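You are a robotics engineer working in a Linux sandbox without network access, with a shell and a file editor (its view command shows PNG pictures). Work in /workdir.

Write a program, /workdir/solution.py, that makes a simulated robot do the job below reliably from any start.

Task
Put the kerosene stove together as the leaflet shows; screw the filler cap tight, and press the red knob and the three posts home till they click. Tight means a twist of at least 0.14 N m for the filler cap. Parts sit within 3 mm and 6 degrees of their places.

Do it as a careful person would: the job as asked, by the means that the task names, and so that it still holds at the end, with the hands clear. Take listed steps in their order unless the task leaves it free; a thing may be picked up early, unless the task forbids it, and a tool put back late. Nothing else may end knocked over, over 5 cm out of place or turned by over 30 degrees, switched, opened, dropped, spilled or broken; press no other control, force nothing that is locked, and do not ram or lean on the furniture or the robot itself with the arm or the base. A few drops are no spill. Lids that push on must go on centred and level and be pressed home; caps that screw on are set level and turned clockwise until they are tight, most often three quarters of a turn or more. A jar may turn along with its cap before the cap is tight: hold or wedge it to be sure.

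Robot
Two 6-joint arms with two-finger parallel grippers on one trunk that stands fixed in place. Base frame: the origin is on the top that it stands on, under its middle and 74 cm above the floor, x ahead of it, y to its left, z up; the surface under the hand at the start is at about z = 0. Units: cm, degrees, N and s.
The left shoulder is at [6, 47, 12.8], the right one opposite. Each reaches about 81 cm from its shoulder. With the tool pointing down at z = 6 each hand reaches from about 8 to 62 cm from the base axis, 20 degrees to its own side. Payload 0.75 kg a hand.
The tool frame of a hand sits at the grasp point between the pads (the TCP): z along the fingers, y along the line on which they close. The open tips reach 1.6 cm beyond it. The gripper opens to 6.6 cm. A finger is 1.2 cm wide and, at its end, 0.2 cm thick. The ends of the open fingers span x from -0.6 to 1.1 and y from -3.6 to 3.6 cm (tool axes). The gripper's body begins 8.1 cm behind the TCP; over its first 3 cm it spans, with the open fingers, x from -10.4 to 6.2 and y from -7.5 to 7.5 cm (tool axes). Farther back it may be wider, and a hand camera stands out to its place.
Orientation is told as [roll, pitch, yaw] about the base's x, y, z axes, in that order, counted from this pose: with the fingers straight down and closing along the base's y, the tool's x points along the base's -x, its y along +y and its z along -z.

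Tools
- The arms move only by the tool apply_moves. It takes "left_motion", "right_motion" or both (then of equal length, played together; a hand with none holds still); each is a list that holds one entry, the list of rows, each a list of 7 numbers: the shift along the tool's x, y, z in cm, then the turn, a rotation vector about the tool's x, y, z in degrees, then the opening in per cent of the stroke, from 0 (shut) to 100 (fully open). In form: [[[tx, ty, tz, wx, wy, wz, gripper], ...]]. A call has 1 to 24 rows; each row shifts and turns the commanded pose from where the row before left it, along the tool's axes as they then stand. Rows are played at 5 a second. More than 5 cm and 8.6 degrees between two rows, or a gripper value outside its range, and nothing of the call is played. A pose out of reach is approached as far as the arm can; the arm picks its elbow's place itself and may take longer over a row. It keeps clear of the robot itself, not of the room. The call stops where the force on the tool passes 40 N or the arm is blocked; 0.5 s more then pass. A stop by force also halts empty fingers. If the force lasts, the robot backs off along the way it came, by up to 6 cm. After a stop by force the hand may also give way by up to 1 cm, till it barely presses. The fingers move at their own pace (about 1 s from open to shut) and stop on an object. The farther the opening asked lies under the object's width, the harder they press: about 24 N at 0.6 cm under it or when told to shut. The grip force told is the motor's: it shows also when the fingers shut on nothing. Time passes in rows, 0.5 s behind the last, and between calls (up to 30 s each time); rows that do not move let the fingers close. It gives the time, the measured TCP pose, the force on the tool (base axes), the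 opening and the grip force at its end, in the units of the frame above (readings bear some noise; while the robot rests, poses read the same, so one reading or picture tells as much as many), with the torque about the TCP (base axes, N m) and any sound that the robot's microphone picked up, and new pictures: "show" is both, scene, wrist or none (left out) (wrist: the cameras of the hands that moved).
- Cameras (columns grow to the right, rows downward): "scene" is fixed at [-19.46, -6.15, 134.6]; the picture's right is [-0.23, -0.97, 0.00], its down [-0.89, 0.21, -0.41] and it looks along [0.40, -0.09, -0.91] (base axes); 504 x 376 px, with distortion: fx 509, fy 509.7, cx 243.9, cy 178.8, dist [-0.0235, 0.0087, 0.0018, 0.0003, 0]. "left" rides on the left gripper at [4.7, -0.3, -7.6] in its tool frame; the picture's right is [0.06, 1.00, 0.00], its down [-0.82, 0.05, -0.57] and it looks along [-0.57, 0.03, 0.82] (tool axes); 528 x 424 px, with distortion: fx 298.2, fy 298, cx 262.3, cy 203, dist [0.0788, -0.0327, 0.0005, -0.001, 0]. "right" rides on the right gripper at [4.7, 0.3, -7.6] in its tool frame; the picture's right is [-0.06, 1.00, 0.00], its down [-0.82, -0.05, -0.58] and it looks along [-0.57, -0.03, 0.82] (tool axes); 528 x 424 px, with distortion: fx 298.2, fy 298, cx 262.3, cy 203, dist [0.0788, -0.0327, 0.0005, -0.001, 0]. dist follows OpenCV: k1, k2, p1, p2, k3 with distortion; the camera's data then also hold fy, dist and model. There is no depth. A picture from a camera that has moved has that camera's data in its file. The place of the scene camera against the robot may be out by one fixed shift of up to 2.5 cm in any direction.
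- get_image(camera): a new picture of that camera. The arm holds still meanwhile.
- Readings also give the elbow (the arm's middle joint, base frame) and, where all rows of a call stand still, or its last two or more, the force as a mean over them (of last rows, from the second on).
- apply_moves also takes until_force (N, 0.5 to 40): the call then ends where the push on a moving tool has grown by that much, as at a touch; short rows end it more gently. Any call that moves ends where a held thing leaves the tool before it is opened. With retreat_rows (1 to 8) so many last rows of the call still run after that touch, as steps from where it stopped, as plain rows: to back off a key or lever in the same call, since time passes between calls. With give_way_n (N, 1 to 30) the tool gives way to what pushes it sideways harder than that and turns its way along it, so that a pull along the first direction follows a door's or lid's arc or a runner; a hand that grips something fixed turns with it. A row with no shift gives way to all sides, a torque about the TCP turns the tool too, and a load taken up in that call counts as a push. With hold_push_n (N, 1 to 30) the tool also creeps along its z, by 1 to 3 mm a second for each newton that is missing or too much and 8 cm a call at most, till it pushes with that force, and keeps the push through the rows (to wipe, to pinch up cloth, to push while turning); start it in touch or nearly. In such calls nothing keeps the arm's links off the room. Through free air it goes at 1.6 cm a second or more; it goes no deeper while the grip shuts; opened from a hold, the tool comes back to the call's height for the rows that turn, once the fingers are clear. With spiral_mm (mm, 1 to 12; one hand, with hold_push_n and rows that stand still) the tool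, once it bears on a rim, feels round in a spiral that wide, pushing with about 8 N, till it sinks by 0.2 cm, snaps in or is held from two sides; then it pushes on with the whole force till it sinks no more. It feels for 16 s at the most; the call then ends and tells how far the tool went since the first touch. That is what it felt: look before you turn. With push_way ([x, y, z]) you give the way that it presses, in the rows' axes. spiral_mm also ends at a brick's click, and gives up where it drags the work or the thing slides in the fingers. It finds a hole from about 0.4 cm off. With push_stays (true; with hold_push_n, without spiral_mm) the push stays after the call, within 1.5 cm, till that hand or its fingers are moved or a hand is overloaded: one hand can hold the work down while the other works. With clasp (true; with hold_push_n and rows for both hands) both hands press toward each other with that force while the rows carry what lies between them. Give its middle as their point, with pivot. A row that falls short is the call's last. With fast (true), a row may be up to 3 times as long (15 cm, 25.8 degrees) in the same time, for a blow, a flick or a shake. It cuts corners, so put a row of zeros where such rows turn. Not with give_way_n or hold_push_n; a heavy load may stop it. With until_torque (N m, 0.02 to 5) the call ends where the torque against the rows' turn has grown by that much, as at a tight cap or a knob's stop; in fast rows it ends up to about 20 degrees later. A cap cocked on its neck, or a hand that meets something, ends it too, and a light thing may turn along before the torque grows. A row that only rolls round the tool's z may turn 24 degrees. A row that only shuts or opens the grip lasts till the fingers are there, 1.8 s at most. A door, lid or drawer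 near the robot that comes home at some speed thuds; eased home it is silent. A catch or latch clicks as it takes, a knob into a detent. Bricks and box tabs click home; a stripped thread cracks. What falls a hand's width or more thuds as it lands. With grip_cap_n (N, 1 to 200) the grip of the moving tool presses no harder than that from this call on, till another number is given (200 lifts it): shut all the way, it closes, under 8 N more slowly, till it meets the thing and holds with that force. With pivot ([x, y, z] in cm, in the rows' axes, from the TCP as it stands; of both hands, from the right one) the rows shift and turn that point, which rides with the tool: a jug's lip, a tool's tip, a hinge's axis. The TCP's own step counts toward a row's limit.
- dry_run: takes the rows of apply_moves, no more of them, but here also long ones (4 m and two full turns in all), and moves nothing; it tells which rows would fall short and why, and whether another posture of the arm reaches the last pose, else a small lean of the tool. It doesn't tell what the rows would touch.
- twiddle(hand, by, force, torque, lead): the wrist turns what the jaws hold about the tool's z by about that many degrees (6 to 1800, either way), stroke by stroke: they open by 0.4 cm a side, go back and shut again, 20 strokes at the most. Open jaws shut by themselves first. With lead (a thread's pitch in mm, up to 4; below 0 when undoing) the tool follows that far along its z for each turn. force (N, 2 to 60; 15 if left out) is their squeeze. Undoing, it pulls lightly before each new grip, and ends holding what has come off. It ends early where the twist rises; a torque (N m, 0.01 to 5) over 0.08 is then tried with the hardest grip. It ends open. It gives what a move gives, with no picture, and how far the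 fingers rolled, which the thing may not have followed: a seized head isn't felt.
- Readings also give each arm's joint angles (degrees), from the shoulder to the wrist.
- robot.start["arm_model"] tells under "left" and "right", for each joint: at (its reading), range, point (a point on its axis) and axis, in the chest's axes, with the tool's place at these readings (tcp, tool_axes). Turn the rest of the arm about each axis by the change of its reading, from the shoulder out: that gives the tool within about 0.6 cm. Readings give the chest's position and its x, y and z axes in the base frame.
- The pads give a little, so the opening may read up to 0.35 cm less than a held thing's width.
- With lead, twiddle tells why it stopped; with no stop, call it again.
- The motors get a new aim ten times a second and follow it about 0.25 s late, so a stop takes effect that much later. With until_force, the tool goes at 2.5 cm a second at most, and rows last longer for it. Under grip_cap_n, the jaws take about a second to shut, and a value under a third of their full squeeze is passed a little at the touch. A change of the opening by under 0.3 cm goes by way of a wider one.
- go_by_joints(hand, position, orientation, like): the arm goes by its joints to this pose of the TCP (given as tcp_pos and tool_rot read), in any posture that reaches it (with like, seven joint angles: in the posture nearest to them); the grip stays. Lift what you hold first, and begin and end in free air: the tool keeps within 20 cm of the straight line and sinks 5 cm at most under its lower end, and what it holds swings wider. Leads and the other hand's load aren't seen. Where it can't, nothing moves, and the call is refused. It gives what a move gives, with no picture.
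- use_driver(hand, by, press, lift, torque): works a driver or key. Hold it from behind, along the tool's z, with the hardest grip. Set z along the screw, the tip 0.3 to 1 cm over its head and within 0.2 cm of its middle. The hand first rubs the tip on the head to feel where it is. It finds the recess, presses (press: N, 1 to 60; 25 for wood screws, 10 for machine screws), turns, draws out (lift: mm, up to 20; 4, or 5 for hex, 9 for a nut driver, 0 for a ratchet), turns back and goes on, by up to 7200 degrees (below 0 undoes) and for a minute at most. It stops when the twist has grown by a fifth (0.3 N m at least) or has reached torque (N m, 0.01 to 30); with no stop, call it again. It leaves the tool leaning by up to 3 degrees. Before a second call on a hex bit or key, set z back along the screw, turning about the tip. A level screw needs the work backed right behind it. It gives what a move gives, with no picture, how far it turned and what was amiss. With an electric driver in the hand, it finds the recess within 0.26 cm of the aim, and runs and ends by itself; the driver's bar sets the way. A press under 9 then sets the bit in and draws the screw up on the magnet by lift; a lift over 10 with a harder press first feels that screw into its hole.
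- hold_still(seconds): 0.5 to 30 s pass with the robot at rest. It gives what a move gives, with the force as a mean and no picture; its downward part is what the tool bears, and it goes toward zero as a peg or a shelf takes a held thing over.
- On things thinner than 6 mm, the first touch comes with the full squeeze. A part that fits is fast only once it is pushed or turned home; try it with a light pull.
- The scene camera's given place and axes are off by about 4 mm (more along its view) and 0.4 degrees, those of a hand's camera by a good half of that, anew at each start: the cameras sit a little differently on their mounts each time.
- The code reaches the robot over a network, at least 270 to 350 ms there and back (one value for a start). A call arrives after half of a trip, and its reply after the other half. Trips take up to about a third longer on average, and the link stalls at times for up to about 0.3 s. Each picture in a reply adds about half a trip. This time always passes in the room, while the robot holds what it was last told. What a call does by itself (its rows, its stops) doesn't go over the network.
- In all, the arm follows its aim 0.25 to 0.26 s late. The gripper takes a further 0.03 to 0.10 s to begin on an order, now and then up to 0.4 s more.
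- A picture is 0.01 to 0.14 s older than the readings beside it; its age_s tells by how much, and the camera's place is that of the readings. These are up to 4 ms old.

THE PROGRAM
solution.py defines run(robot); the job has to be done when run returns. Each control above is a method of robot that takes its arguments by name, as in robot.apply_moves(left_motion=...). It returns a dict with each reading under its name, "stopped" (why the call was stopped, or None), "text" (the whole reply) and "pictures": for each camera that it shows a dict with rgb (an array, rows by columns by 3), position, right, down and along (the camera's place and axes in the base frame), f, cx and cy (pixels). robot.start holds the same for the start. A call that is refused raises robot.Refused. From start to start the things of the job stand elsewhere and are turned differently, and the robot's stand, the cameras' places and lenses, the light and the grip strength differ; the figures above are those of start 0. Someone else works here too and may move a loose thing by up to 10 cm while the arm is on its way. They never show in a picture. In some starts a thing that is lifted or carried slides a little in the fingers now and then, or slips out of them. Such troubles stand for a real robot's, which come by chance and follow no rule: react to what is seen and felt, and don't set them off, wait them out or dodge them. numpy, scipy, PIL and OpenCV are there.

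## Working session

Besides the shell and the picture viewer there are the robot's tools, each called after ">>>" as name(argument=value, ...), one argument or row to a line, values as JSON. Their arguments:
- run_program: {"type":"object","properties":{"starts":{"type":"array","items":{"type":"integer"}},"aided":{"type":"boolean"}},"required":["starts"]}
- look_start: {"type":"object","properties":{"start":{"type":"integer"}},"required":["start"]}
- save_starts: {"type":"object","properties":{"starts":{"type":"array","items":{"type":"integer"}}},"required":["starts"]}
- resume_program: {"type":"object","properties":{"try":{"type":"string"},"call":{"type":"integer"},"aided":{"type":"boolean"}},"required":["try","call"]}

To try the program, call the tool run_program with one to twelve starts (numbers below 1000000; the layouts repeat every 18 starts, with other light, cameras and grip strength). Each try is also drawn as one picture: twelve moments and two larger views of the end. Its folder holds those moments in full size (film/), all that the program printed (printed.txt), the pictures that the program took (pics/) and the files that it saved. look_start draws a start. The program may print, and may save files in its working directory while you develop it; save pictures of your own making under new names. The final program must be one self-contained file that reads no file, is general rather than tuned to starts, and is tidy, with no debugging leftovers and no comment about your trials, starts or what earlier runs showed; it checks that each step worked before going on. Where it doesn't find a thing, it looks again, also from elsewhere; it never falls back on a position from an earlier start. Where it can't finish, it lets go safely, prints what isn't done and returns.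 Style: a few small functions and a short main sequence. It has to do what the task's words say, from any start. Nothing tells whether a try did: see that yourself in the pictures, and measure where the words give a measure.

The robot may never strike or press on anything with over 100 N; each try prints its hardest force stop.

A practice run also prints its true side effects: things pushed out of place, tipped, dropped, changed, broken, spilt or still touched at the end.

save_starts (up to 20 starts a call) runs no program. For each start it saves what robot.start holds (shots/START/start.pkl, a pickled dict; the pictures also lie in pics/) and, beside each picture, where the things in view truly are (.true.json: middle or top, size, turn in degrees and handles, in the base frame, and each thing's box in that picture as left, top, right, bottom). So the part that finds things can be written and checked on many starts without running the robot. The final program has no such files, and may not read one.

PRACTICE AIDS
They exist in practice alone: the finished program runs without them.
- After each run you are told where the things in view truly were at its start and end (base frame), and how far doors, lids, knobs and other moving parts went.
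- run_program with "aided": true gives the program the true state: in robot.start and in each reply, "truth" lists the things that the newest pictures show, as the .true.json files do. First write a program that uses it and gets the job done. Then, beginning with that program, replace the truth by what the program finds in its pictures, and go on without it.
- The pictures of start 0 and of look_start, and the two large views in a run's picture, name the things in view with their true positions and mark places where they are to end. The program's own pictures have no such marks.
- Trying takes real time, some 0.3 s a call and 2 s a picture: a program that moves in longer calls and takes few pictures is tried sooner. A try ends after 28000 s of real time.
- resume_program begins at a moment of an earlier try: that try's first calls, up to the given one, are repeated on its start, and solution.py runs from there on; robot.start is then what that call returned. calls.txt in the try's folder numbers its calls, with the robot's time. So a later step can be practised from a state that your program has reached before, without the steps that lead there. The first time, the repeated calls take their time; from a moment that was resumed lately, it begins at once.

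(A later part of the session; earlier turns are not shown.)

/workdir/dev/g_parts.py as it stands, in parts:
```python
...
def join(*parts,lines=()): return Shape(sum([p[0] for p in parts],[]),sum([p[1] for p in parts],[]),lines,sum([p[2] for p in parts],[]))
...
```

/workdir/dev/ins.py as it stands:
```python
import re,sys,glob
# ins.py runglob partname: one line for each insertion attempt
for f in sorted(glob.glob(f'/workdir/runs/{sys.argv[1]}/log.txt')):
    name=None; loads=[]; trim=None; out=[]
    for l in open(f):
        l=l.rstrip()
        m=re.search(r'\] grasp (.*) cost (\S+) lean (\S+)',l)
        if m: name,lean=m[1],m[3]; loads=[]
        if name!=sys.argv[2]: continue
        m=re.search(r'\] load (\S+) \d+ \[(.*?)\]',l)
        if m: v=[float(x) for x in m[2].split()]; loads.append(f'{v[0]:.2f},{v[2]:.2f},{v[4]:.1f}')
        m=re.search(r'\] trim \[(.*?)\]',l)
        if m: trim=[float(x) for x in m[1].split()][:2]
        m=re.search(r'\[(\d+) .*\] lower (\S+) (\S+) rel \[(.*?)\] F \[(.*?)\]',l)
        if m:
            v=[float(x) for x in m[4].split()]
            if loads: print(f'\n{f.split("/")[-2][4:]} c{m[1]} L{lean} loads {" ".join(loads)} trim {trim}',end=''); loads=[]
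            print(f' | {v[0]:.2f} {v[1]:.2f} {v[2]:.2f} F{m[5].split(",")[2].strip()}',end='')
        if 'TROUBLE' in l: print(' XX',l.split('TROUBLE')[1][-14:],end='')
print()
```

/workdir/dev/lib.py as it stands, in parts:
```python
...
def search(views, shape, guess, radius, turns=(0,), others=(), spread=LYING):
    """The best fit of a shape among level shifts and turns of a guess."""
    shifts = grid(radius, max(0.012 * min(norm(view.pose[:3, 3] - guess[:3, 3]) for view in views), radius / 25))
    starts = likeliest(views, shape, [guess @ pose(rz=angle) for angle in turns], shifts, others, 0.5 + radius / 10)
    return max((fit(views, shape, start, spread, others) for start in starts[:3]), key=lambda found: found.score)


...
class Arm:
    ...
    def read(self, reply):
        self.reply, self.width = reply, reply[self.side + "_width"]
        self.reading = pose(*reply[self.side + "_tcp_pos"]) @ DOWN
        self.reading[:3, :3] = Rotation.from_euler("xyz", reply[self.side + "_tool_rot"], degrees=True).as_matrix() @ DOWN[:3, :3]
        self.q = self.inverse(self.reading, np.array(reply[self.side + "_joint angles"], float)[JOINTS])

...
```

View /workdir/v/a.png

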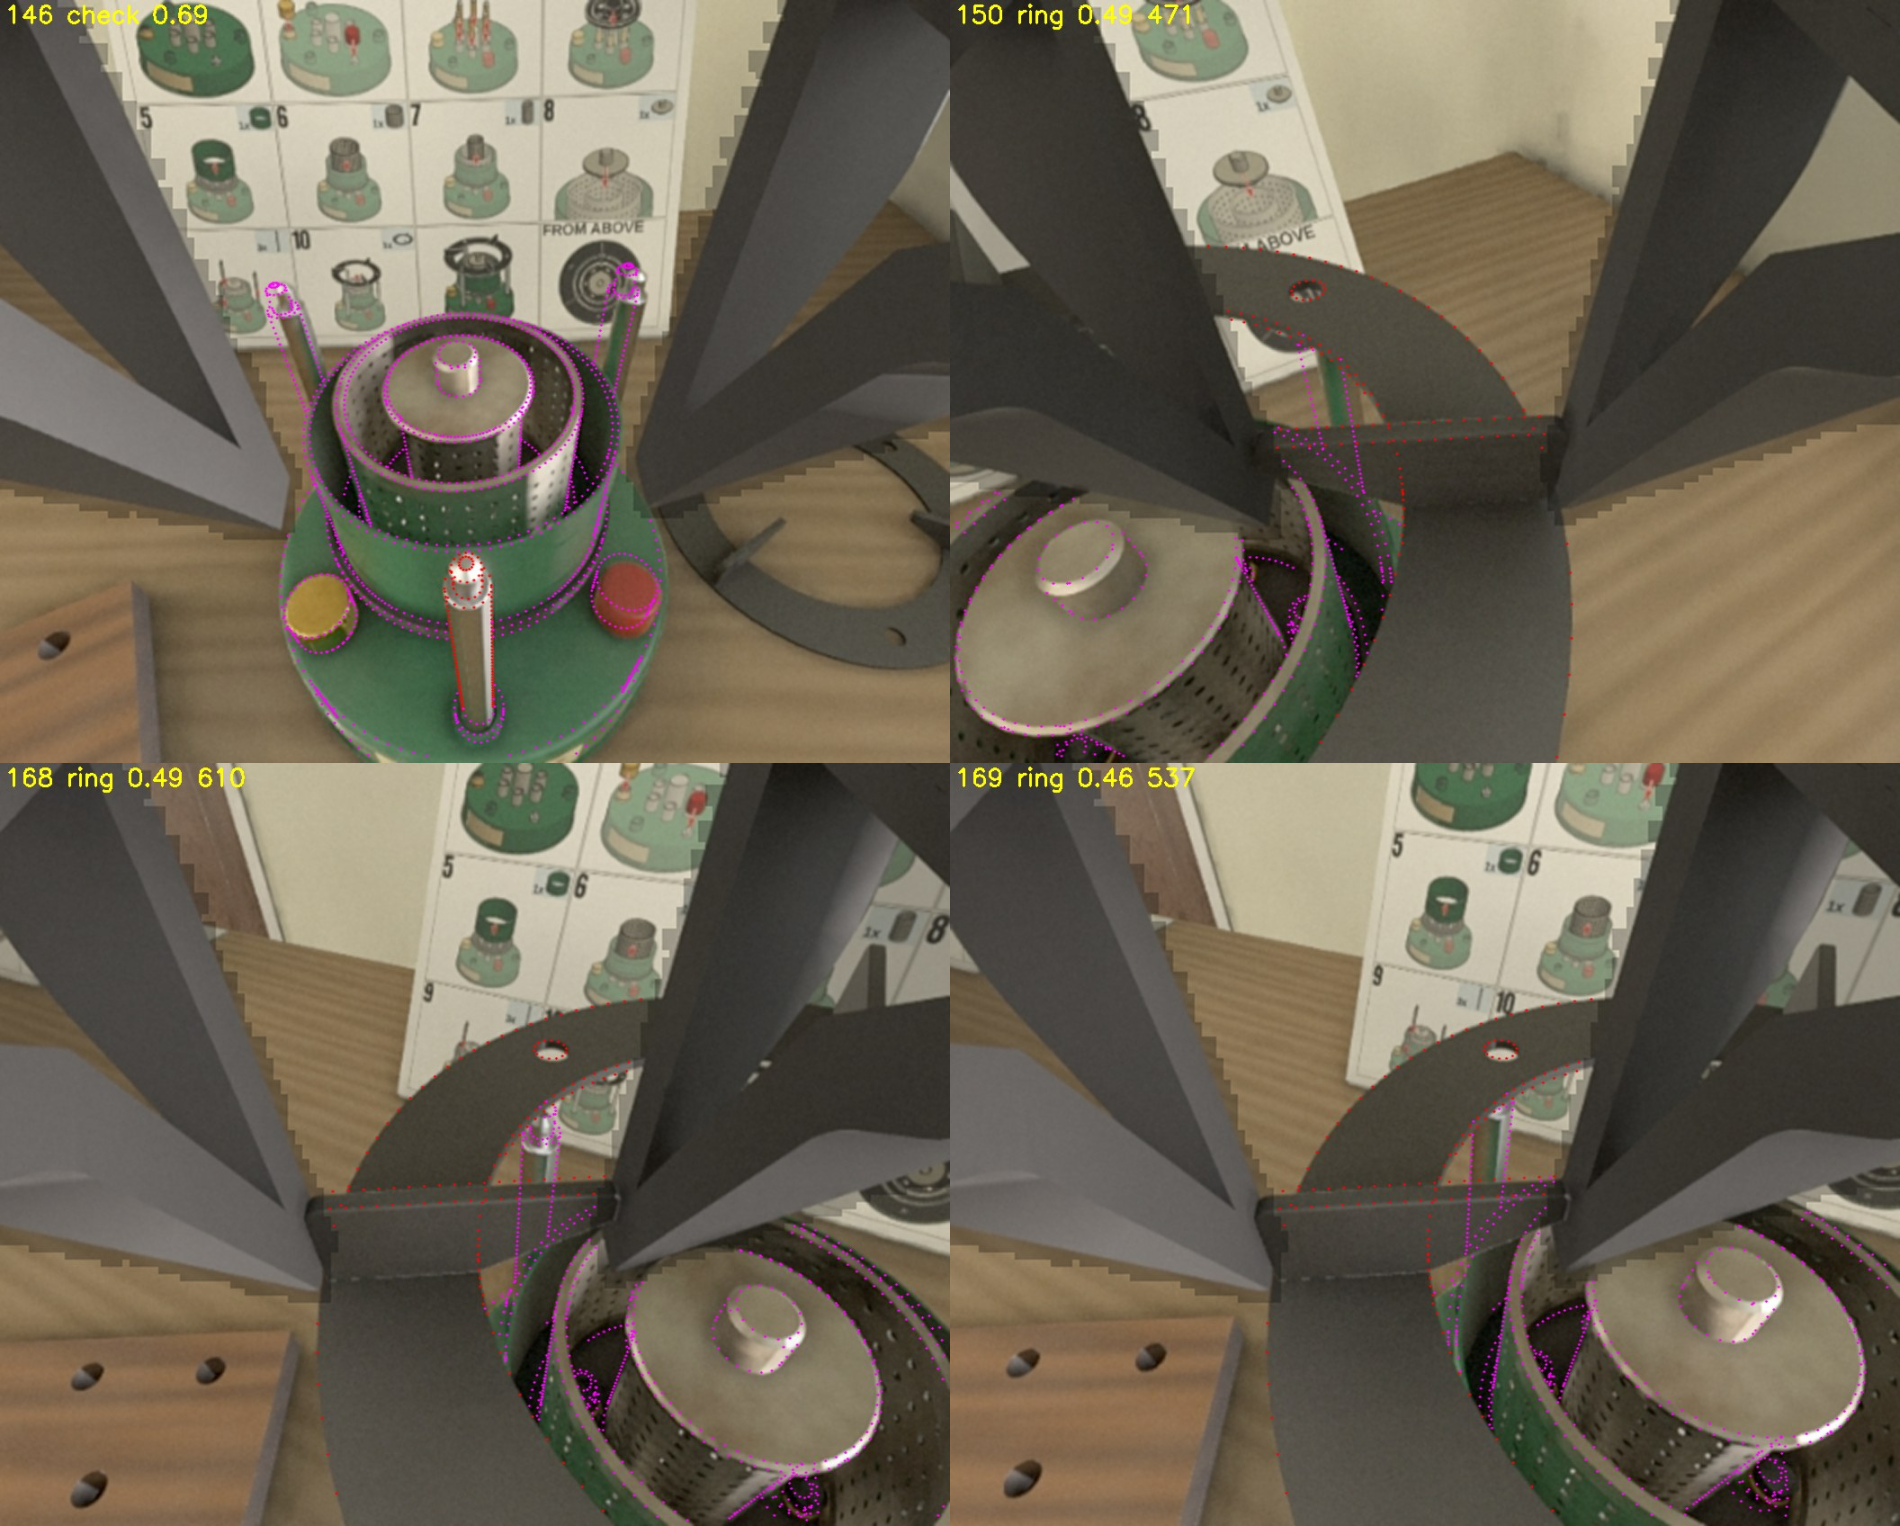

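```bash
cd /workdir && python3 - <<'EOF'
import re
s=open('dev/ins.py').read()
s=s.replace("        if 'TROUBLE' in l:","        m=re.search(r'\\] check (\\S+) \\d+ \\[(.*?)\\]',l)\n        if m: print(' CHK',m[1],' '.join(m[2].split()[:3]),end='')\n        if 'TROUBLE' in l:")
s=s.replace("""loads {" ".join(loads)} trim""","""{"loads "+" ".join(loads) if len(sys.argv)<4 else ""} trim""")
open('dev/ins.py','w').write(s)
EOF
for p in plate shield "wide sleeve" "narrow sleeve" spreader; do echo "## $p"; python3 dev/ins.py '01[45]*' "$p" x; done
```

```text
## plate

start50 c349 L24.0  trim [0.09, -0.05] | -0.04 0.02 0.86 F-0.7 | -0.01 -0.02 0.19 F-0.2 | 0.12 0.06 0.07 F6.3 CHK 0.55 0.11 0.03 0.13
start51 c348 L16.0  trim [0.01, -0.04] | -0.04 0.06 0.99 F-1.0 | -0.11 0.05 0.30 F-0.5 | 0.02 0.02 0.06 F5.9 CHK 0.57 0.04 0.06 0.05
start52 c340 L24.0  trim [0.04, 0.03] | 0.00 -0.05 0.86 F-0.6 | 0.02 -0.14 0.21 F-0.8 | 0.07 0.03 0.12 F4.9 CHK 0.58 -0.01 0.06 0.17
start53 c337 L16.0  trim [-0.01, 0.01] | 0.02 -0.06 0.92 F-0.7 | -0.04 -0.05 0.28 F-0.6 | 0.07 0.02 0.10 F8.2 CHK 0.59 0.05 0.04 0.1
start55 c398 L8.0  trim [0.03, 0.02] | -0.03 -0.02 0.89 F-1.2 | 0.01 0.04 0.23 F0.0 | 0.08 0.08 0.06 F8.5 CHK 0.56 0.14 0.11 0.03
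start57 c381 L16.0  trim [-0.04, -0.02] | 0.17 -0.07 0.91 F-1.0 | 0.28 0.14 0.88 F10.1 | 0.28 0.20 0.85 F16.0 XX  not gone home
start57 c400 L16.0  trim [-0.05, 0.01] | 0.11 0.02 0.96 F-0.5 | 0.31 0.23 0.89 F13.1 | 0.34 0.24 0.88 F17.5 XX  not gone home
start57 c418 L16.0  trim [0.01, 0.05] | -0.03 -0.08 0.81 F-0.4 | -0.01 -0.03 0.28 F-0.5 | 0.13 0.09 0.20 F8.4 CHK 0.56 0.11 0.1 0.11
start59 c391 L16.0  trim [0.04, 0.03] | 0.02 0.05 1.00 F-0.6 | 0.21 0.24 0.80 F7.8 | 0.25 0.22 0.77 F13.8 XX  not gone home
start59 c409 L16.0  trim [-0.01, 0.03] | 0.01 -0.00 0.99 F-1.2 | 0.05 0.10 0.35 F-0.4 | 0.08 0.10 0.12 F5.6 CHK 0.57 0.05 0.13 0.14
start60 c333 L8.0  trim [0.06, 0.04] | -0.01 -0.12 0.90 F-0.5 | -0.09 0.00 0.22 F-1.5 | -0.04 -0.02 0.06 F7.3 CHK 0.6 0.02 0.02 0.13
start63 c347 L16.0  trim [0.02, 0.01] | -0.02 -0.08 0.89 F0.0 | 0.01 -0.05 0.23 F-0.7 | 0.02 -0.04 -0.06 F6.4 CHK 0.59 0.02 -0.02 -0.04
start64 c375 L16.0  trim [0.1, 0.09] | -0.05 -0.14 0.89 F-0.6 | 0.07 -0.04 0.19 F-0.3 | 0.03 0.09 0.05 F4.8 CHK 0.56 0.02 0.16 0.1
start68 c403 L16.0  trim [0.08, 0.04] | 0.01 -0.05 0.78 F-1.7 | -0.03 -0.07 0.15 F-0.5 | 0.05 0.07 0.12 F5.1 CHK 0.53 0.04 0.1 0.12
start73 c338 L8.0  trim [0.04, 0.05] | -0.07 -0.08 0.89 F-1.0 | -0.05 -0.07 0.27 F-1.3 | 0.04 0.00 0.18 F8.5 CHK 0.54 0.07 0.09 0.16
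## shield
 XX rm was stopped XX t where it was
start50 c417 L8.0  trim [0.01, -0.01] | -0.05 0.03 -0.16 F-0.8 CHK 0.61 0.1 -0.06 0.31
start51 c371 L8.0  trim [-0.0, -0.05] | 0.02 0.09 0.05 F6.5 CHK 0.61 0.02 0.05 0.04
start52 c363 L0.0  trim [0.0, 0.02] | 0.10 0.09 -0.04 F7.4 CHK 0.61 -0.04 -0.02 0.22
start53 c363 L0.0  trim [0.07, 0.03] | 0.13 0.10 -0.03 F6.6 CHK 0.62 0.06 0.06 0.19
start55 c422 L8.0  trim [0.05, -0.02] | 0.08 0.02 -0.06 F1.0 CHK 0.62 0.01 0.02 0.03 XX ft the fingers
start57 c483 L8.0  trim [0.03, 0.03] | 0.09 0.12 0.07 F5.8 CHK 0.54 0.05 0.01 0.25
start59 c439 L8.0  trim [0.16, 0.05] | 0.03 0.11 0.21 F3.7 CHK 0.56 0.17 0.11 0.31
start60 c360 L8.0  trim [0.01, 0.02] | 0.13 0.06 -0.09 F5.8 CHK 0.59 0. -0.02 0.19 XX rm was stopped XX t where it was
start63 c418 L8.0  trim [0.02, 0.02] | 0.09 0.11 0.02 F6.2 CHK 0.62 0.04 -0.03 0.05
start64 c402 L8.0  trim [0.13, 0.03] | 0.22 0.24 0.23 F9.1 CHK 0.58 -0.11 0.07 0.21
start68 c432 L8.0  trim [0.05, -0.06] | 0.03 0.07 -0.04 F4.2 CHK 0.58 -0.05 0.01 0.17
start73 c363 L8.0  trim [-0.02, -0.04] | 0.11 0.07 0.01 F6.0 CHK 0.57 0.06 0.02 0.24
## wide sleeve

start50 c440 L16.0  trim [0.11, -0.0] | 0.07 0.10 0.01 F4.2 CHK 0.77 0.1 0.04 0.05
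start51 c390 L8.0  trim [-0.05, -0.03] | -0.02 0.02 -0.05 F3.4 CHK 0.74 0.01 -0.02 -0.03
start52 c385 L16.0  trim [0.02, 0.05] | 0.11 0.01 0.04 F3.0 CHK 0.77 0.07 -0.05 0.09
start53 c382 L16.0  trim [-0.02, -0.03] | -0.06 0.04 0.00 F4.3 CHK 0.73 -0.01 -0.08 0.07
start55 c443 L16.0  trim [-0.0, -0.05] | 0.01 -0.01 -0.02 F4.9 CHK 0.73 0.02 -0.01 -0.03
start57 c503 L8.0  trim [0.02, 0.04] | 0.07 0.10 0.03 F7.3 CHK 0.73 0.06 0.02 0.1
start59 c459 L8.0  trim [0.03, -0.02] | 0.05 0.05 0.01 F2.7 CHK 0.79 0.06 0.04 0.09
start60 c381 L8.0  trim [0.03, -0.02] | 0.07 0.11 -0.01 F7.1 CHK 0.78 0.06 -0.03 0.06
start63 c441 L8.0  trim [0.16, -0.0] | -0.05 0.11 0.03 F5.1 CHK 0.69 -0.04 0.05 -0.
start64 c425 L8.0  trim [-0.09, 0.04] | 0.09 0.11 -0.01 F10.3 CHK 0.77 -0.05 -0.04 0.06
start68 c451 L16.0  trim [-0.03, 0.0] | 0.11 0.03 0.00 F6.0 CHK 0.71 0.04 -0.02 0.1
start73 c385 L16.0  trim [-0.02, -0.04] | -0.04 -0.04 0.04 F9.6 CHK 0.76 -0.03 -0.12 0.19 XX t seen clearly XX t seen clearly XX t seen clearly XX t seen clearly
## narrow sleeve

start50 c503 L8.0  trim [-0.06, -0.06] | 0.12 -0.04 1.28 F1.5 | 0.02 -0.03 0.25 F0.6 | 0.08 -0.07 0.03 F6.7 CHK 0.8 0.05 -0.04 0.07
start51 c449 L8.0  trim [-0.01, -0.01] | 0.02 -0.04 1.29 F1.2 | 0.04 -0.06 0.33 F1.2 | -0.02 -0.02 0.03 F6.3 CHK 0.76 0.01 0. 0.05
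start52 c444 L16.0  trim [0.01, 0.0] | 0.11 0.04 1.12 F1.1 | 0.07 0.01 0.27 F0.9 | 0.13 -0.02 0.02 F8.8 CHK 0.84 0.04 0.02 0.03
start53 c444 L16.0  trim [0.15, 0.17] | -0.04 0.01 1.34 F0.2 | -0.07 0.04 0.47 F1.7 | 0.06 -0.03 0.02 F4.3 CHK 0.78 0.08 -0.05 0.03
start55 c496 L16.0  trim [0.05, 0.03] | 0.04 0.04 1.17 F1.4 | 0.13 0.08 0.44 F1.9 | 0.09 0.09 0.01 F3.5 CHK 0.8 0.08 0.06 0.04
start57 c566 L8.0  trim [0.1, 0.07] | 0.03 0.01 1.17 F1.2 | -0.01 0.01 0.27 F1.3 | 0.00 0.02 0.09 F10.7 CHK 0.81 0. 0.02 0.07
start59 c520 L8.0  trim [-0.02, -0.04] | 0.08 -0.01 1.27 F1.5 | 0.05 -0.01 0.40 F2.1 | 0.07 0.02 -0.00 F5.5 CHK 0.8 0.03 -0. 0.02
start60 c400 L16.0  trim [0.01, -0.02] | -0.05 0.01 1.13 F0.8 | -0.04 -0.01 0.31 F0.9 | -0.03 -0.03 0.02 F5.2 CHK 0.84 -0.04 -0.04 0.05
start63 c501 L8.0  trim [-0.0, 0.0] | 0.01 0.01 1.13 F1.4 | 0.01 0.00 0.25 F0.1 | 0.05 0.02 0.04 F9.1 CHK 0.76 -0.01 0.01 0.07
start64 c488 L8.0  trim [0.09, 0.12] | -0.02 0.05 1.29 F1.1 | -0.02 0.05 0.50 F0.5 | 0.02 0.03 0.03 F5.0 CHK 0.8 -0.01 0.03 0.06
start68 c514 L8.0  trim [-0.05, 0.11] | -0.00 0.01 1.09 F1.8 | -0.06 -0.03 0.18 F1.2 | 0.10 0.08 0.03 F6.2 CHK 0.77 0.02 0.08 0.05
start73 c514 L16.0  trim [-0.0, -0.03] | -0.02 -0.02 1.26 F1.2 | 0.01 -0.09 0.40 F1.4 | 0.01 -0.10 0.04 F6.4 CHK 0.81 -0.09 -0.1 0.05
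## spreader

start50 c528 L8.0  trim [0.11, 0.01] | -0.02 0.11 -0.05 F4.2 CHK 0.72 -0.01 0.07 -0.1
start51 c481 L8.0  trim [0.07, 0.07] | -0.03 -0.01 -0.05 F2.3 CHK 0.66 -0.05 0.01 -0.09
start52 c470 L8.0  trim [0.05, 0.05] | -0.04 0.03 -0.03 F4.4 CHK 0.65 -0.07 0.02 -0.08
start53 c473 L16.0  trim [0.09, -0.04] | 0.23 -0.07 0.05 F4.2 CHK 0.68 0.08 0.03 -0.04
start55 c518 L8.0  trim [-0.04, -0.03] | -0.02 0.08 -0.12 F4.6 CHK 0.68 -0.02 0.05 -0.03 XX ft the fingers
start57 c638 L16.0  trim [0.02, 0.06] | -0.02 -0.02 -0.03 F2.7 CHK 0.71 -0.04 0.02 -0.04
start59 c544 L16.0  trim [0.03, -0.01] | 0.00 0.07 -0.08 F4.5 CHK 0.7 -0.03 0.06 -0.04
start60 c423 L16.0  trim [-0.04, -0.02] | 0.07 -0.01 -0.10 F7.7 CHK 0.67 -0. 0.03 -0.07
start63 c526 L8.0  trim [-0.03, 0.1] | -0.00 -0.03 -0.11 F5.7 CHK 0.63 -0.04 -0.02 -0.03
start64 c510 L8.0  trim [0.0, 0.05] | 0.01 0.02 -0.07 F5.5 CHK 0.68 -0.01 0.05 -0.04
start68 c540 L8.0  trim [0.08, 0.1] | 0.11 0.01 0.04 F6.4 CHK 0.66 0.05 0.04 0.01
start73 c542 L8.0  trim [0.05, 0.01] | 0.05 0.04 -0.06 F6.1 CHK 0.69 -0.01 0. -0.
```

```bash
cd /workdir && wc -l src/*.py && cat src/a_geometry.py src/b_shapes.py src/c_pictures.py
```

```text
   73 src/a_geometry.py
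  139 src/b_shapes.py
  153 src/c_pictures.py
  175 src/d_arm.py
   74 src/e_parts.py
  115 src/f_plan.py
  164 src/g_find.py
  157 src/h_handle.py
  244 src/i_fit.py
   60 src/z_notes.py
 1354 total
"""Puts the kerosene stove together as its leaflet shows.

Parts are found and measured by fitting their edges in the pictures. The arm first calibrates itself on the tank.
Lengths are in cm and angles in degrees; a pose is a 4 x 4 matrix in the base frame.
"""
from contextlib import suppress
from copy import copy
from dataclasses import dataclass, field
from functools import cached_property, reduce
from itertools import accumulate, product

import cv2
import numpy as np
from numpy.linalg import inv, norm
from scipy.optimize import least_squares
from scipy.spatial.transform import Rotation


class Trouble(Exception):
    """A step did not work."""


class OutOfReach(Trouble):
    """The arm cannot take a pose."""


# ---------------------------------------------------------------- poses

DOWN = np.diag([-1.0, 1.0, -1.0, 1.0])


def pose(x=0.0, y=0.0, z=0.0, rx=0.0, ry=0.0, rz=0.0):
    """A shift and a rotation vector as a matrix."""
    T = np.eye(4)
    T[:3, :3], T[:3, 3] = cv2.Rodrigues(np.radians([rx, ry, rz], dtype=float))[0], (x, y, z)
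    return T


def between(A, B):
    """The shift and the rotation vector that lead from A to B, in A's axes."""
    D = inv(A) @ B
    return np.r_[D[:3, 3], Rotation.from_matrix(D[:3, :3]).as_rotvec(degrees=True)]


def apply(T, points):
    return np.asarray(points) @ T[:3, :3].T + T[:3, 3]


def raised(T, height):
    return pose(z=height) @ T


def heading(T):
    return np.degrees(np.arctan2(T[1, 0], T[0, 0]))


def tilt(T):
    return np.degrees(np.arccos(np.clip(T[2, 2], -1, 1)))


def upright(T, z=None):
    return pose(T[0, 3], T[1, 3], T[2, 3] if z is None else z, rz=heading(T))


def polar(radius, angle):
    return radius * np.cos(np.radians(angle)), radius * np.sin(np.radians(angle))


def grid(radius, pitch):
    line = np.arange(-round(radius / pitch), round(radius / pitch) + 1) * pitch
    return np.array([(x, y, 0) for x in line for y in line])


# ---------------------------------------------------------------- shapes

@dataclass
class Shape:
    """The edges of a thing, and the surfaces that can hide them, in its own upright frame."""
    rings: list = field(default_factory=list)   # x, y, z, radius
    walls: list = field(default_factory=list)   # x, y, bottom, radius, height
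    discs: list = field(default_factory=list)   # x, y, z, inner radius, outer radius
    lines: list = field(default_factory=list)   # two end points

    def __add__(self, other):
        return Shape(*(a + b for a, b in zip(vars(self).values(), vars(other).values())))

    def at(self, T):
        def moved(items):
            return [(*apply(T, item[:3]), *item[3:]) for item in items]
        return Shape(moved(self.rings), moved(self.walls), moved(self.discs), [apply(T, ends) for ends in self.lines])

    def edges(self, eye, pitch):
        """Points on the edges and outlines, with the direction of each."""
        points, ways, lines = [], [], list(self.lines)
        for x, y, z, r in self.rings:
            a = np.linspace(0, 2 * np.pi, int(np.clip(2 * np.pi * r / pitch, 14, 110)), endpoint=False)
            points.append(np.c_[x + r * np.cos(a), y + r * np.sin(a), z + 0 * a])
            ways.append(np.c_[-np.sin(a), np.cos(a), 0 * a])
        for x, y, z, r, height in self.walls:
            toward = np.arctan2(eye[1] - y, eye[0] - x)
            aside = np.arccos(r / max(np.hypot(eye[0] - x, eye[1] - y), r))
            for a in (toward - aside, toward + aside):
                lines.append([(x + r * np.cos(a), y + r * np.sin(a), top) for top in (z, z + height)])
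        for a, b in np.array(lines, float):
            n = int(np.clip(norm(b - a) / pitch, 2, 40))
            points.append(a + np.outer((np.arange(n) + 0.5) / n, b - a))
            ways.append(np.tile((b - a) / norm(b - a), (n, 1)))
        return np.vstack(points), np.vstack(ways)

    def hides(self, points, eye):
        ray = eye - points
        length, flat = norm(ray, axis=1), (ray[:, :2] ** 2).sum(1) + 1e-9
        hidden = np.zeros(len(points), bool)
        for x, y, z, r, height in self.walls:
            offset = points[:, :2] - (x, y)
            along = (offset * ray[:, :2]).sum(1)
            square = along ** 2 - flat * ((offset ** 2).sum(1) - (r - 0.02) ** 2)
            for side in (-1, 1):
                t = (side * np.sqrt(np.maximum(square, 0)) - along) / flat
                level = points[:, 2] + t * ray[:, 2] - z
                hidden |= (square > 0) & (t * length > 0.08) & (t < 1) & (level > -0.01) & (level < height)
        for x, y, z, inner, outer in self.discs:
            t = (z - points[:, 2]) / (ray[:, 2] + 1e-9)
            r = norm(points[:, :2] + t[:, None] * ray[:, :2] - (x, y), axis=1)
            hidden |= (t * length > 0.05) & (t < 1) & (r > inner) & (r < outer)
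        return hidden

    def size(self):
        """The radius and the height of an upright cylinder round it."""
        return max(np.hypot(x, y) + r for x, y, _, r in self.rings), max(ring[2] for ring in self.rings)

    def surface(self):
        """Points over the outside, to keep clear of."""
        points = [np.linspace(a, b, 8) for a, b in self.lines]
        for x, y, z, r, height in self.walls:
            angles = np.linspace(0, 360, int(4 + 4 * r), endpoint=False)
            for level in np.arange(z + height, z - 0.01, -2.0):
                points.append(np.c_[np.transpose(polar(r, angles)) + (x, y), level + 0 * angles])
        return np.vstack(points)


def rod(r, bottom, top):
    return Shape([(0, 0, bottom, r), (0, 0, top, r)], [(0, 0, bottom, r, top - bottom)], [(0, 0, top, 0, r - 0.03)])


def pipe(r, bore, bottom, top):
    return Shape([(0, 0, bottom, r), (0, 0, top, r), (0, 0, top, bore)], [(0, 0, bottom, r, top - bottom)],
                 [(0, 0, top, bore + 0.03, r - 0.03)])


def sleeve(r, bore, top):
    return pipe(r, bore, 0, top) + Shape([(0, 0, 0, bore)], [(0, 0, 0, bore, top)])


def socket(r, top):
    return pipe(r, 0.63, 5, top - 0.01) + Shape(discs=[(0, 0, top - 0.2, 0, r)])


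def copies(shape, places):
    return sum((shape.at(place) for place in places), Shape())


def around(radius, angles, z=0.0):
    return [pose(*polar(radius, angle), z, rz=angle) for angle in angles]


WICK_ANGLES, POST_ANGLES, NECK_ANGLE, SPINDLE_ANGLE = range(30, 360, 60), (60, 180, 300), 120, 240
TANK = (Shape([(0, 0, 4.95, 9.62), (0, 0, 0.5, 9.85)], [(0, 0, 0, 9.62, 4.95)], [(0, 0, 4.9, 0, 9.6)])
        + rod(1.41, 5, 8.53)
        + copies(socket(0.95, 6.8), around(3.4, WICK_ANGLES))
        + copies(socket(0.98, 6.2), around(8.1, POST_ANGLES))
        + copies(rod(1.24, 5, 5.15) + rod(0.99, 5.15, 6.25), around(7.9, [NECK_ANGLE]))
        + copies(rod(0.8, 5, 5.38) + rod(0.28, 5.38, 6.36), around(7.9, [SPINDLE_ANGLE])))
TUBE = rod(0.59, 0, 4.3) + rod(0.5, 4.3, 4.87) + Shape([(0, 0, 5.08, 0.3)])
POST = rod(0.6, 0.1, 12.2) + rod(0.375, 12.2, 13.15) + Shape([(0, 0, 13.35, 0.17)])
PLATE = (pipe(6.45, 6.15, 0, 0.7) + rod(1.89, 0.25, 2.0)
         + Shape([(0, 0, 0.6, 4.7), (0, 0, 0.6, 5.0)], discs=[(0, 0, 0.25, 0, 6.45)])
         + copies(Shape([(0, 0, 0.25, 0.73)]), around(3.4, WICK_ANGLES)))
SPREADER = Shape([(0, 0, 0.88, 2.8), (0, 0, 1.0, 2.68), (0, 0, 1.0, 0.79), (0, 0, 2.4, 0.66)],
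                 [(0, 0, 1.0, 0.79, 1.2), (0, 0, 0.6, 2.78, 0.25)], [(0, 0, 1.0, 0, 2.65), (0, 0, 2.4, 0, 0.63)])
FIN = Shape(lines=[[(4.2, y, 2.35), (9.3, y, 2.35)] for y in (-0.19, 0.19)])
RING = (sleeve(9.5, 6.52, 0.3) + copies(FIN, around(0, (0, 120, 240)))
        + copies(Shape([(0, 0, 0.3, 0.46)]), around(8.1, POST_ANGLES)))
TUBE_HOLES = [pose(x, y, 0.5) for x, y in ((-4.5, -7.5), (-4.5, -2.5), (0, -2.5), (-4.5, 2.5), (0, 2.5), (-4.5, 7.5))]
POST_HOLES = [pose(5, y, 0.5) for y in (-6, 0, 6)]
CORNERS = [(-6.5, -9.5, 2.15), (7, -9.5, 2.15), (7, 9.5, 2.15), (-6.5, 9.5, 2.15)]
RACK = (Shape(lines=[[CORNERS[i - 1], CORNERS[i]] for i in range(4)])
        + copies(Shape([(0, 0, 1.65, 0.71)], discs=[(0, 0, 1.64, 0, 3)]), TUBE_HOLES + POST_HOLES))
ARM_BASE = rod(10.3, 0, 0.8) + rod(7, 0, 8) + rod(5.5, 8, 16)


def finger_edges(width):
    corners = [(1.4, 2.61, -2.25), (0.89, 0, 1.58), (-0.16, 0, 1.58), (-1.95, 0.5, -3.25)]
    return Shape(lines=[[(x, side * (y + width / 2), z) for x, y, z in corners[i:i + 2]]
                        for side in (-1, 1) for i in range(3)])


def finger_gap(points, width):
    """About how far points in the tool frame are from the fingers."""
    x, y, back = points[..., 0], abs(points[..., 1]) - width / 2, 1.58 - points[..., 2]
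    near = np.interp(back, (0, 3.8, 5.6, 6.5), (0.9, 1.4, 2.2, 2.95))
    return np.max([-back, back - 10, x - near, np.maximum(-0.16 - 0.37 * back, -3) - x,
                   0.1 * back - y, 0.83 * (y - np.minimum(0.1 + 0.68 * back, 4.2))], axis=0)


def body_gap(points, width):
    """About how far points in the tool frame are from the gripper's body and camera."""
    boxes = (((1.35, 0, -12), (4.85, max(5.5, 4.2 + width / 2), 3.9)), ((-7, 0, -11), (3.4, 3.5, 2.9)),
             ((4.7, 0, -9), (1.7, 2.2, 1.8)))
    return np.min([(abs(points - middle) - half).max(-1) for middle, half in boxes], axis=0)


# ---------------------------------------------------------------- pictures

LYING = (0.5, 0.5, 0.06, 0.15, 0.15, 3.0)   # how far the pose of a thing on the table may differ from a guess


class View:
    """A picture, with the camera's pose and with the pixels that the fingers leave free."""

    def __init__(self, picture):
        self.rgb = picture["rgb"]
        self.focal, self.centre = np.array([picture["f"], picture["fy"]]), np.array([picture["cx"], picture["cy"]])
        self.distortion = np.array(picture["dist"], float)
        self.pose = pose(*picture["position"])
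        self.pose[:3, :3] = Rotation.from_matrix(np.transpose([picture[k] for k in ("right", "down", "along")])).as_matrix()
        soft = cv2.GaussianBlur(np.log(self.rgb.astype(np.float32) + 25), (0, 0), 0.9)
        self.slopes = [cv2.Sobel(soft, -1, dx, 1 - dx, scale=1 / 8) for dx in (1, 0)]
        self.free = np.ones(self.rgb.shape[:2], bool)

    def rays(self, pixels):
        lens = np.array([[self.focal[0], 0, self.centre[0]], [0, self.focal[1], self.centre[1]], [0, 0, 1]])
        flat = cv2.undistortPoints(np.reshape(pixels, (-1, 1, 2)).astype(float), lens, self.distortion)[:, 0]
        return np.c_[flat, np.ones(len(flat))] @ self.pose[:3, :3].T

    def mask(self, hides):
        """Leaves out the pixels whose rays, from the camera on, a function calls hidden."""
        height, breadth = self.free.shape
        hidden = hides(self.pose[:3, 3], self.rays(np.mgrid[1.5:breadth:4, 1.5:height:4].T))
        hidden = cv2.dilate(hidden.reshape(height // 4, -1).astype(np.uint8), np.ones((3, 3), np.uint8))
        self.free &= cv2.resize(hidden, (breadth, height), interpolation=cv2.INTER_NEAREST) == 0

    def mask_fingers(self, tool, width):
        def hides(eye, rays):
            eye, rays = apply(inv(tool), eye), rays @ tool[:3, :3]
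            return np.any([finger_gap(eye + rays * (z - eye[2]) / rays[:, 2:], width) < 0.05 for z in np.arange(1.57, -6.8, -0.3)], 0)
        self.mask(hides)

    def mask_shape(self, shape, T):
        self.mask(lambda eye, rays: shape.hides(apply(inv(T), eye + 40 * rays), apply(inv(T), eye)))

    def unmasked(self):
        view = copy(self)
        view.free = np.ones_like(self.free)
        return view

    def pixels(self, points):
        local = apply(inv(self.pose), points)
        x, y = (np.clip(local[..., i] / np.maximum(local[..., 2], 0.5), -1.3, 1.3) for i in (0, 1))
        k1, k2, p1, p2, k3 = self.distortion
        r2 = x * x + y * y
        k = 1 + r2 * (k1 + r2 * (k2 + r2 * k3))
        bent = [x * k + 2 * p1 * x * y + p2 * (r2 + 2 * x * x), y * k + p1 * (r2 + 2 * y * y) + 2 * p2 * x * y]
        return np.stack(bent, -1) * self.focal + self.centre

    def lookup(self, pixels):
        """Row and column of each pixel, and whether the picture shows it."""
        height, breadth = self.free.shape
        u, v = (np.clip(np.rint(pixels[..., i]).astype(int), 2, n - 3) for i, n in enumerate((breadth, height)))
        return v, u, (u > 2) & (v > 2) & (u < breadth - 3) & (v < height - 3) & self.free[v, u]

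    def outline(self, shape, T, others=(), pitch=0.25):
        """The edge points of a shape that nothing hides, and the normal of each in the picture."""
        points, ways = shape.edges(apply(inv(T), self.pose[:3, 3]), pitch)
        points, ways = apply(T, points), ways @ T[:3, :3].T
        for cover, place in ((shape, T), *others):
            shown = ~cover.hides(apply(inv(place), points), apply(inv(place), self.pose[:3, 3]))
            points, ways = points[shown], ways[shown]
        along = self.pixels(points + 0.01 * ways) - self.pixels(points)
        return points, along[:, ::-1] * (1, -1) / (norm(along, axis=1, keepdims=True) + 1e-9)

    def nearest_edges(self, pixels, normals, reach):
        """How far along each normal the nearest clear edge lies, and how clear it is."""
        steps = np.arange(-np.ceil(2.5 * reach) - 1, np.ceil(2.5 * reach) + 1.1, 0.5)
        spots = (pixels[:, None] + steps[:, None] * normals[:, None]).astype(np.float32)
        slopes = [cv2.remap(slope, spots, None, cv2.INTER_LINEAR) for slope in self.slopes]
        strength = edge_strength(*slopes, normals[:, :1, None], normals[:, 1:, None])
        before, here, after = strength[:, :-2], strength[:, 1:-1], strength[:, 2:]
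        clear = (here > before) * (here >= after) * here / (here + 0.04)
        best = np.arange(len(pixels)), np.argmax(clear * np.exp(-0.5 * (steps[1:-1] / reach) ** 2), axis=1)
        fine = 0.25 * (before - after)[best] / np.minimum((before - 2 * here + after)[best], -1e-9)
        return steps[best[1] + 1] + np.clip(fine, -0.25, 0.25), clear[best]

    @cached_property
    def edge_maps(self):
        """For twelve directions: how much stronger the edges near each pixel are along it than across it."""
        maps = [edge_strength(*self.slopes, *np.float32(polar(1, a))) for a in range(0, 180, 15)]
        wide = np.array([cv2.GaussianBlur(cv2.dilate(m / (m + 0.04), np.ones((5, 5))), (0, 0), 1.2) for m in maps])
        return wide - np.roll(wide, 6, axis=0)

    def votes(self, shape, T, shifts, others=(), pitch=0.5):
        """For each shift of a shape: the edge strength under its outline, and the share of it that is in sight."""
        points, normals = self.outline(shape, T, others, pitch)
        direction = np.rint(np.arctan2(normals[:, 1], normals[:, 0]) * 12 / np.pi).astype(int) % 12
        v, u, shown = self.lookup(self.pixels(points + shifts[:, None]))
        return np.array([(self.edge_maps[direction, v, u] * shown).sum(1), shown.sum(1)]) / (len(points) + 1)

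    def share(self, points):
        return self.lookup(self.pixels(points))[2].mean()


def edge_strength(dx, dy, nx, ny):
    return np.sqrt(np.maximum(((dx * nx + dy * ny) ** 2 - 2 * (dx * ny - dy * nx) ** 2).sum(-1), 0))


@dataclass
class Fit:
    pose: np.ndarray
    score: float            # the share of the visible outline that lies on clear edges
    points: int
    weight: np.ndarray      # the inverse covariance of the pose


def fit(views, shape, guess, spread, others=(), start=None, pivot=np.eye(4), reaches=(4, 3, 2, 1.5, 1, 1)):
    """Slides a shape onto the edges in the views. Spread says how far it may shift and turn in the pivot's frame."""
    T, prior = guess if start is None else start, np.diag(1 / np.square(spread))
    for reach in reaches:
        slopes, offsets, clear = np.zeros((0, 6)), np.zeros(0), np.zeros(0)
        frame = T @ pivot
        for view in views:
            points, normals = view.outline(shape, T, others)
            shown = view.lookup(view.pixels(points))[2]
            if shown.any():
                points, normals, pixels = points[shown], normals[shown], view.pixels(points[shown])
                nudged = [view.pixels(apply(frame @ pose(*e) @ inv(frame), points)) for e in 0.01 * np.eye(6)]
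                slopes = np.r_[slopes, 100 * ((nudged - pixels) * normals).sum(-1).T]
                offsets, clear = np.c_[np.array([offsets, clear]), view.nearest_edges(pixels, normals, reach)]
        step = np.zeros(6)
        for _ in range(3):
            trust = clear / (1 + ((offsets - slopes @ step) / (0.6 * reach)) ** 2) ** 2 / 4
            weight = slopes.T @ (slopes * trust[:, None])
            step = np.linalg.solve(weight + prior, slopes.T @ (trust * offsets) - prior @ between(guess @ pivot, frame))
        T = frame @ pose(*step) @ inv(pivot)
    return Fit(T, (clear * np.exp(-0.5 * offsets ** 2)).sum() / (len(clear) + 3), len(clear), weight)


def support(views, shape, T, shifts, others=(), pitch=0.5):
    """How well the views bear out each shift of a shape. What only one of them shows counts for less."""
    strength, share = sum((view.votes(shape, T, shifts, others, pitch) for view in views), np.zeros((2, len(shifts))))
    return strength / (share + min(0.25 * len(views), 1) + 1e-9)


def likeliest(views, shape, poses, shifts, others, pitch):
    """Each pose with its best shift, those first that the views bear out best."""
    scores = np.array([support(views, shape, T, shifts, others, pitch) for T in poses])
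    return [pose(*shifts[np.argmax(scores[i])]) @ poses[i] for i in np.argsort(-scores.max(1))]


def search(views, shape, guess, radius, turns=(0,), others=(), spread=LYING):
    """The best fit of a shape among level shifts and turns of a guess."""
    shifts = grid(radius, max(0.012 * min(norm(view.pose[:3, 3] - guess[:3, 3]) for view in views), radius / 25))
    starts = likeliest(views, shape, [guess @ pose(rz=angle) for angle in turns], shifts, others, 0.5 + radius / 10)
    return max((fit(views, shape, start, spread, others) for start in starts[:3]), key=lambda found: found.score)
```

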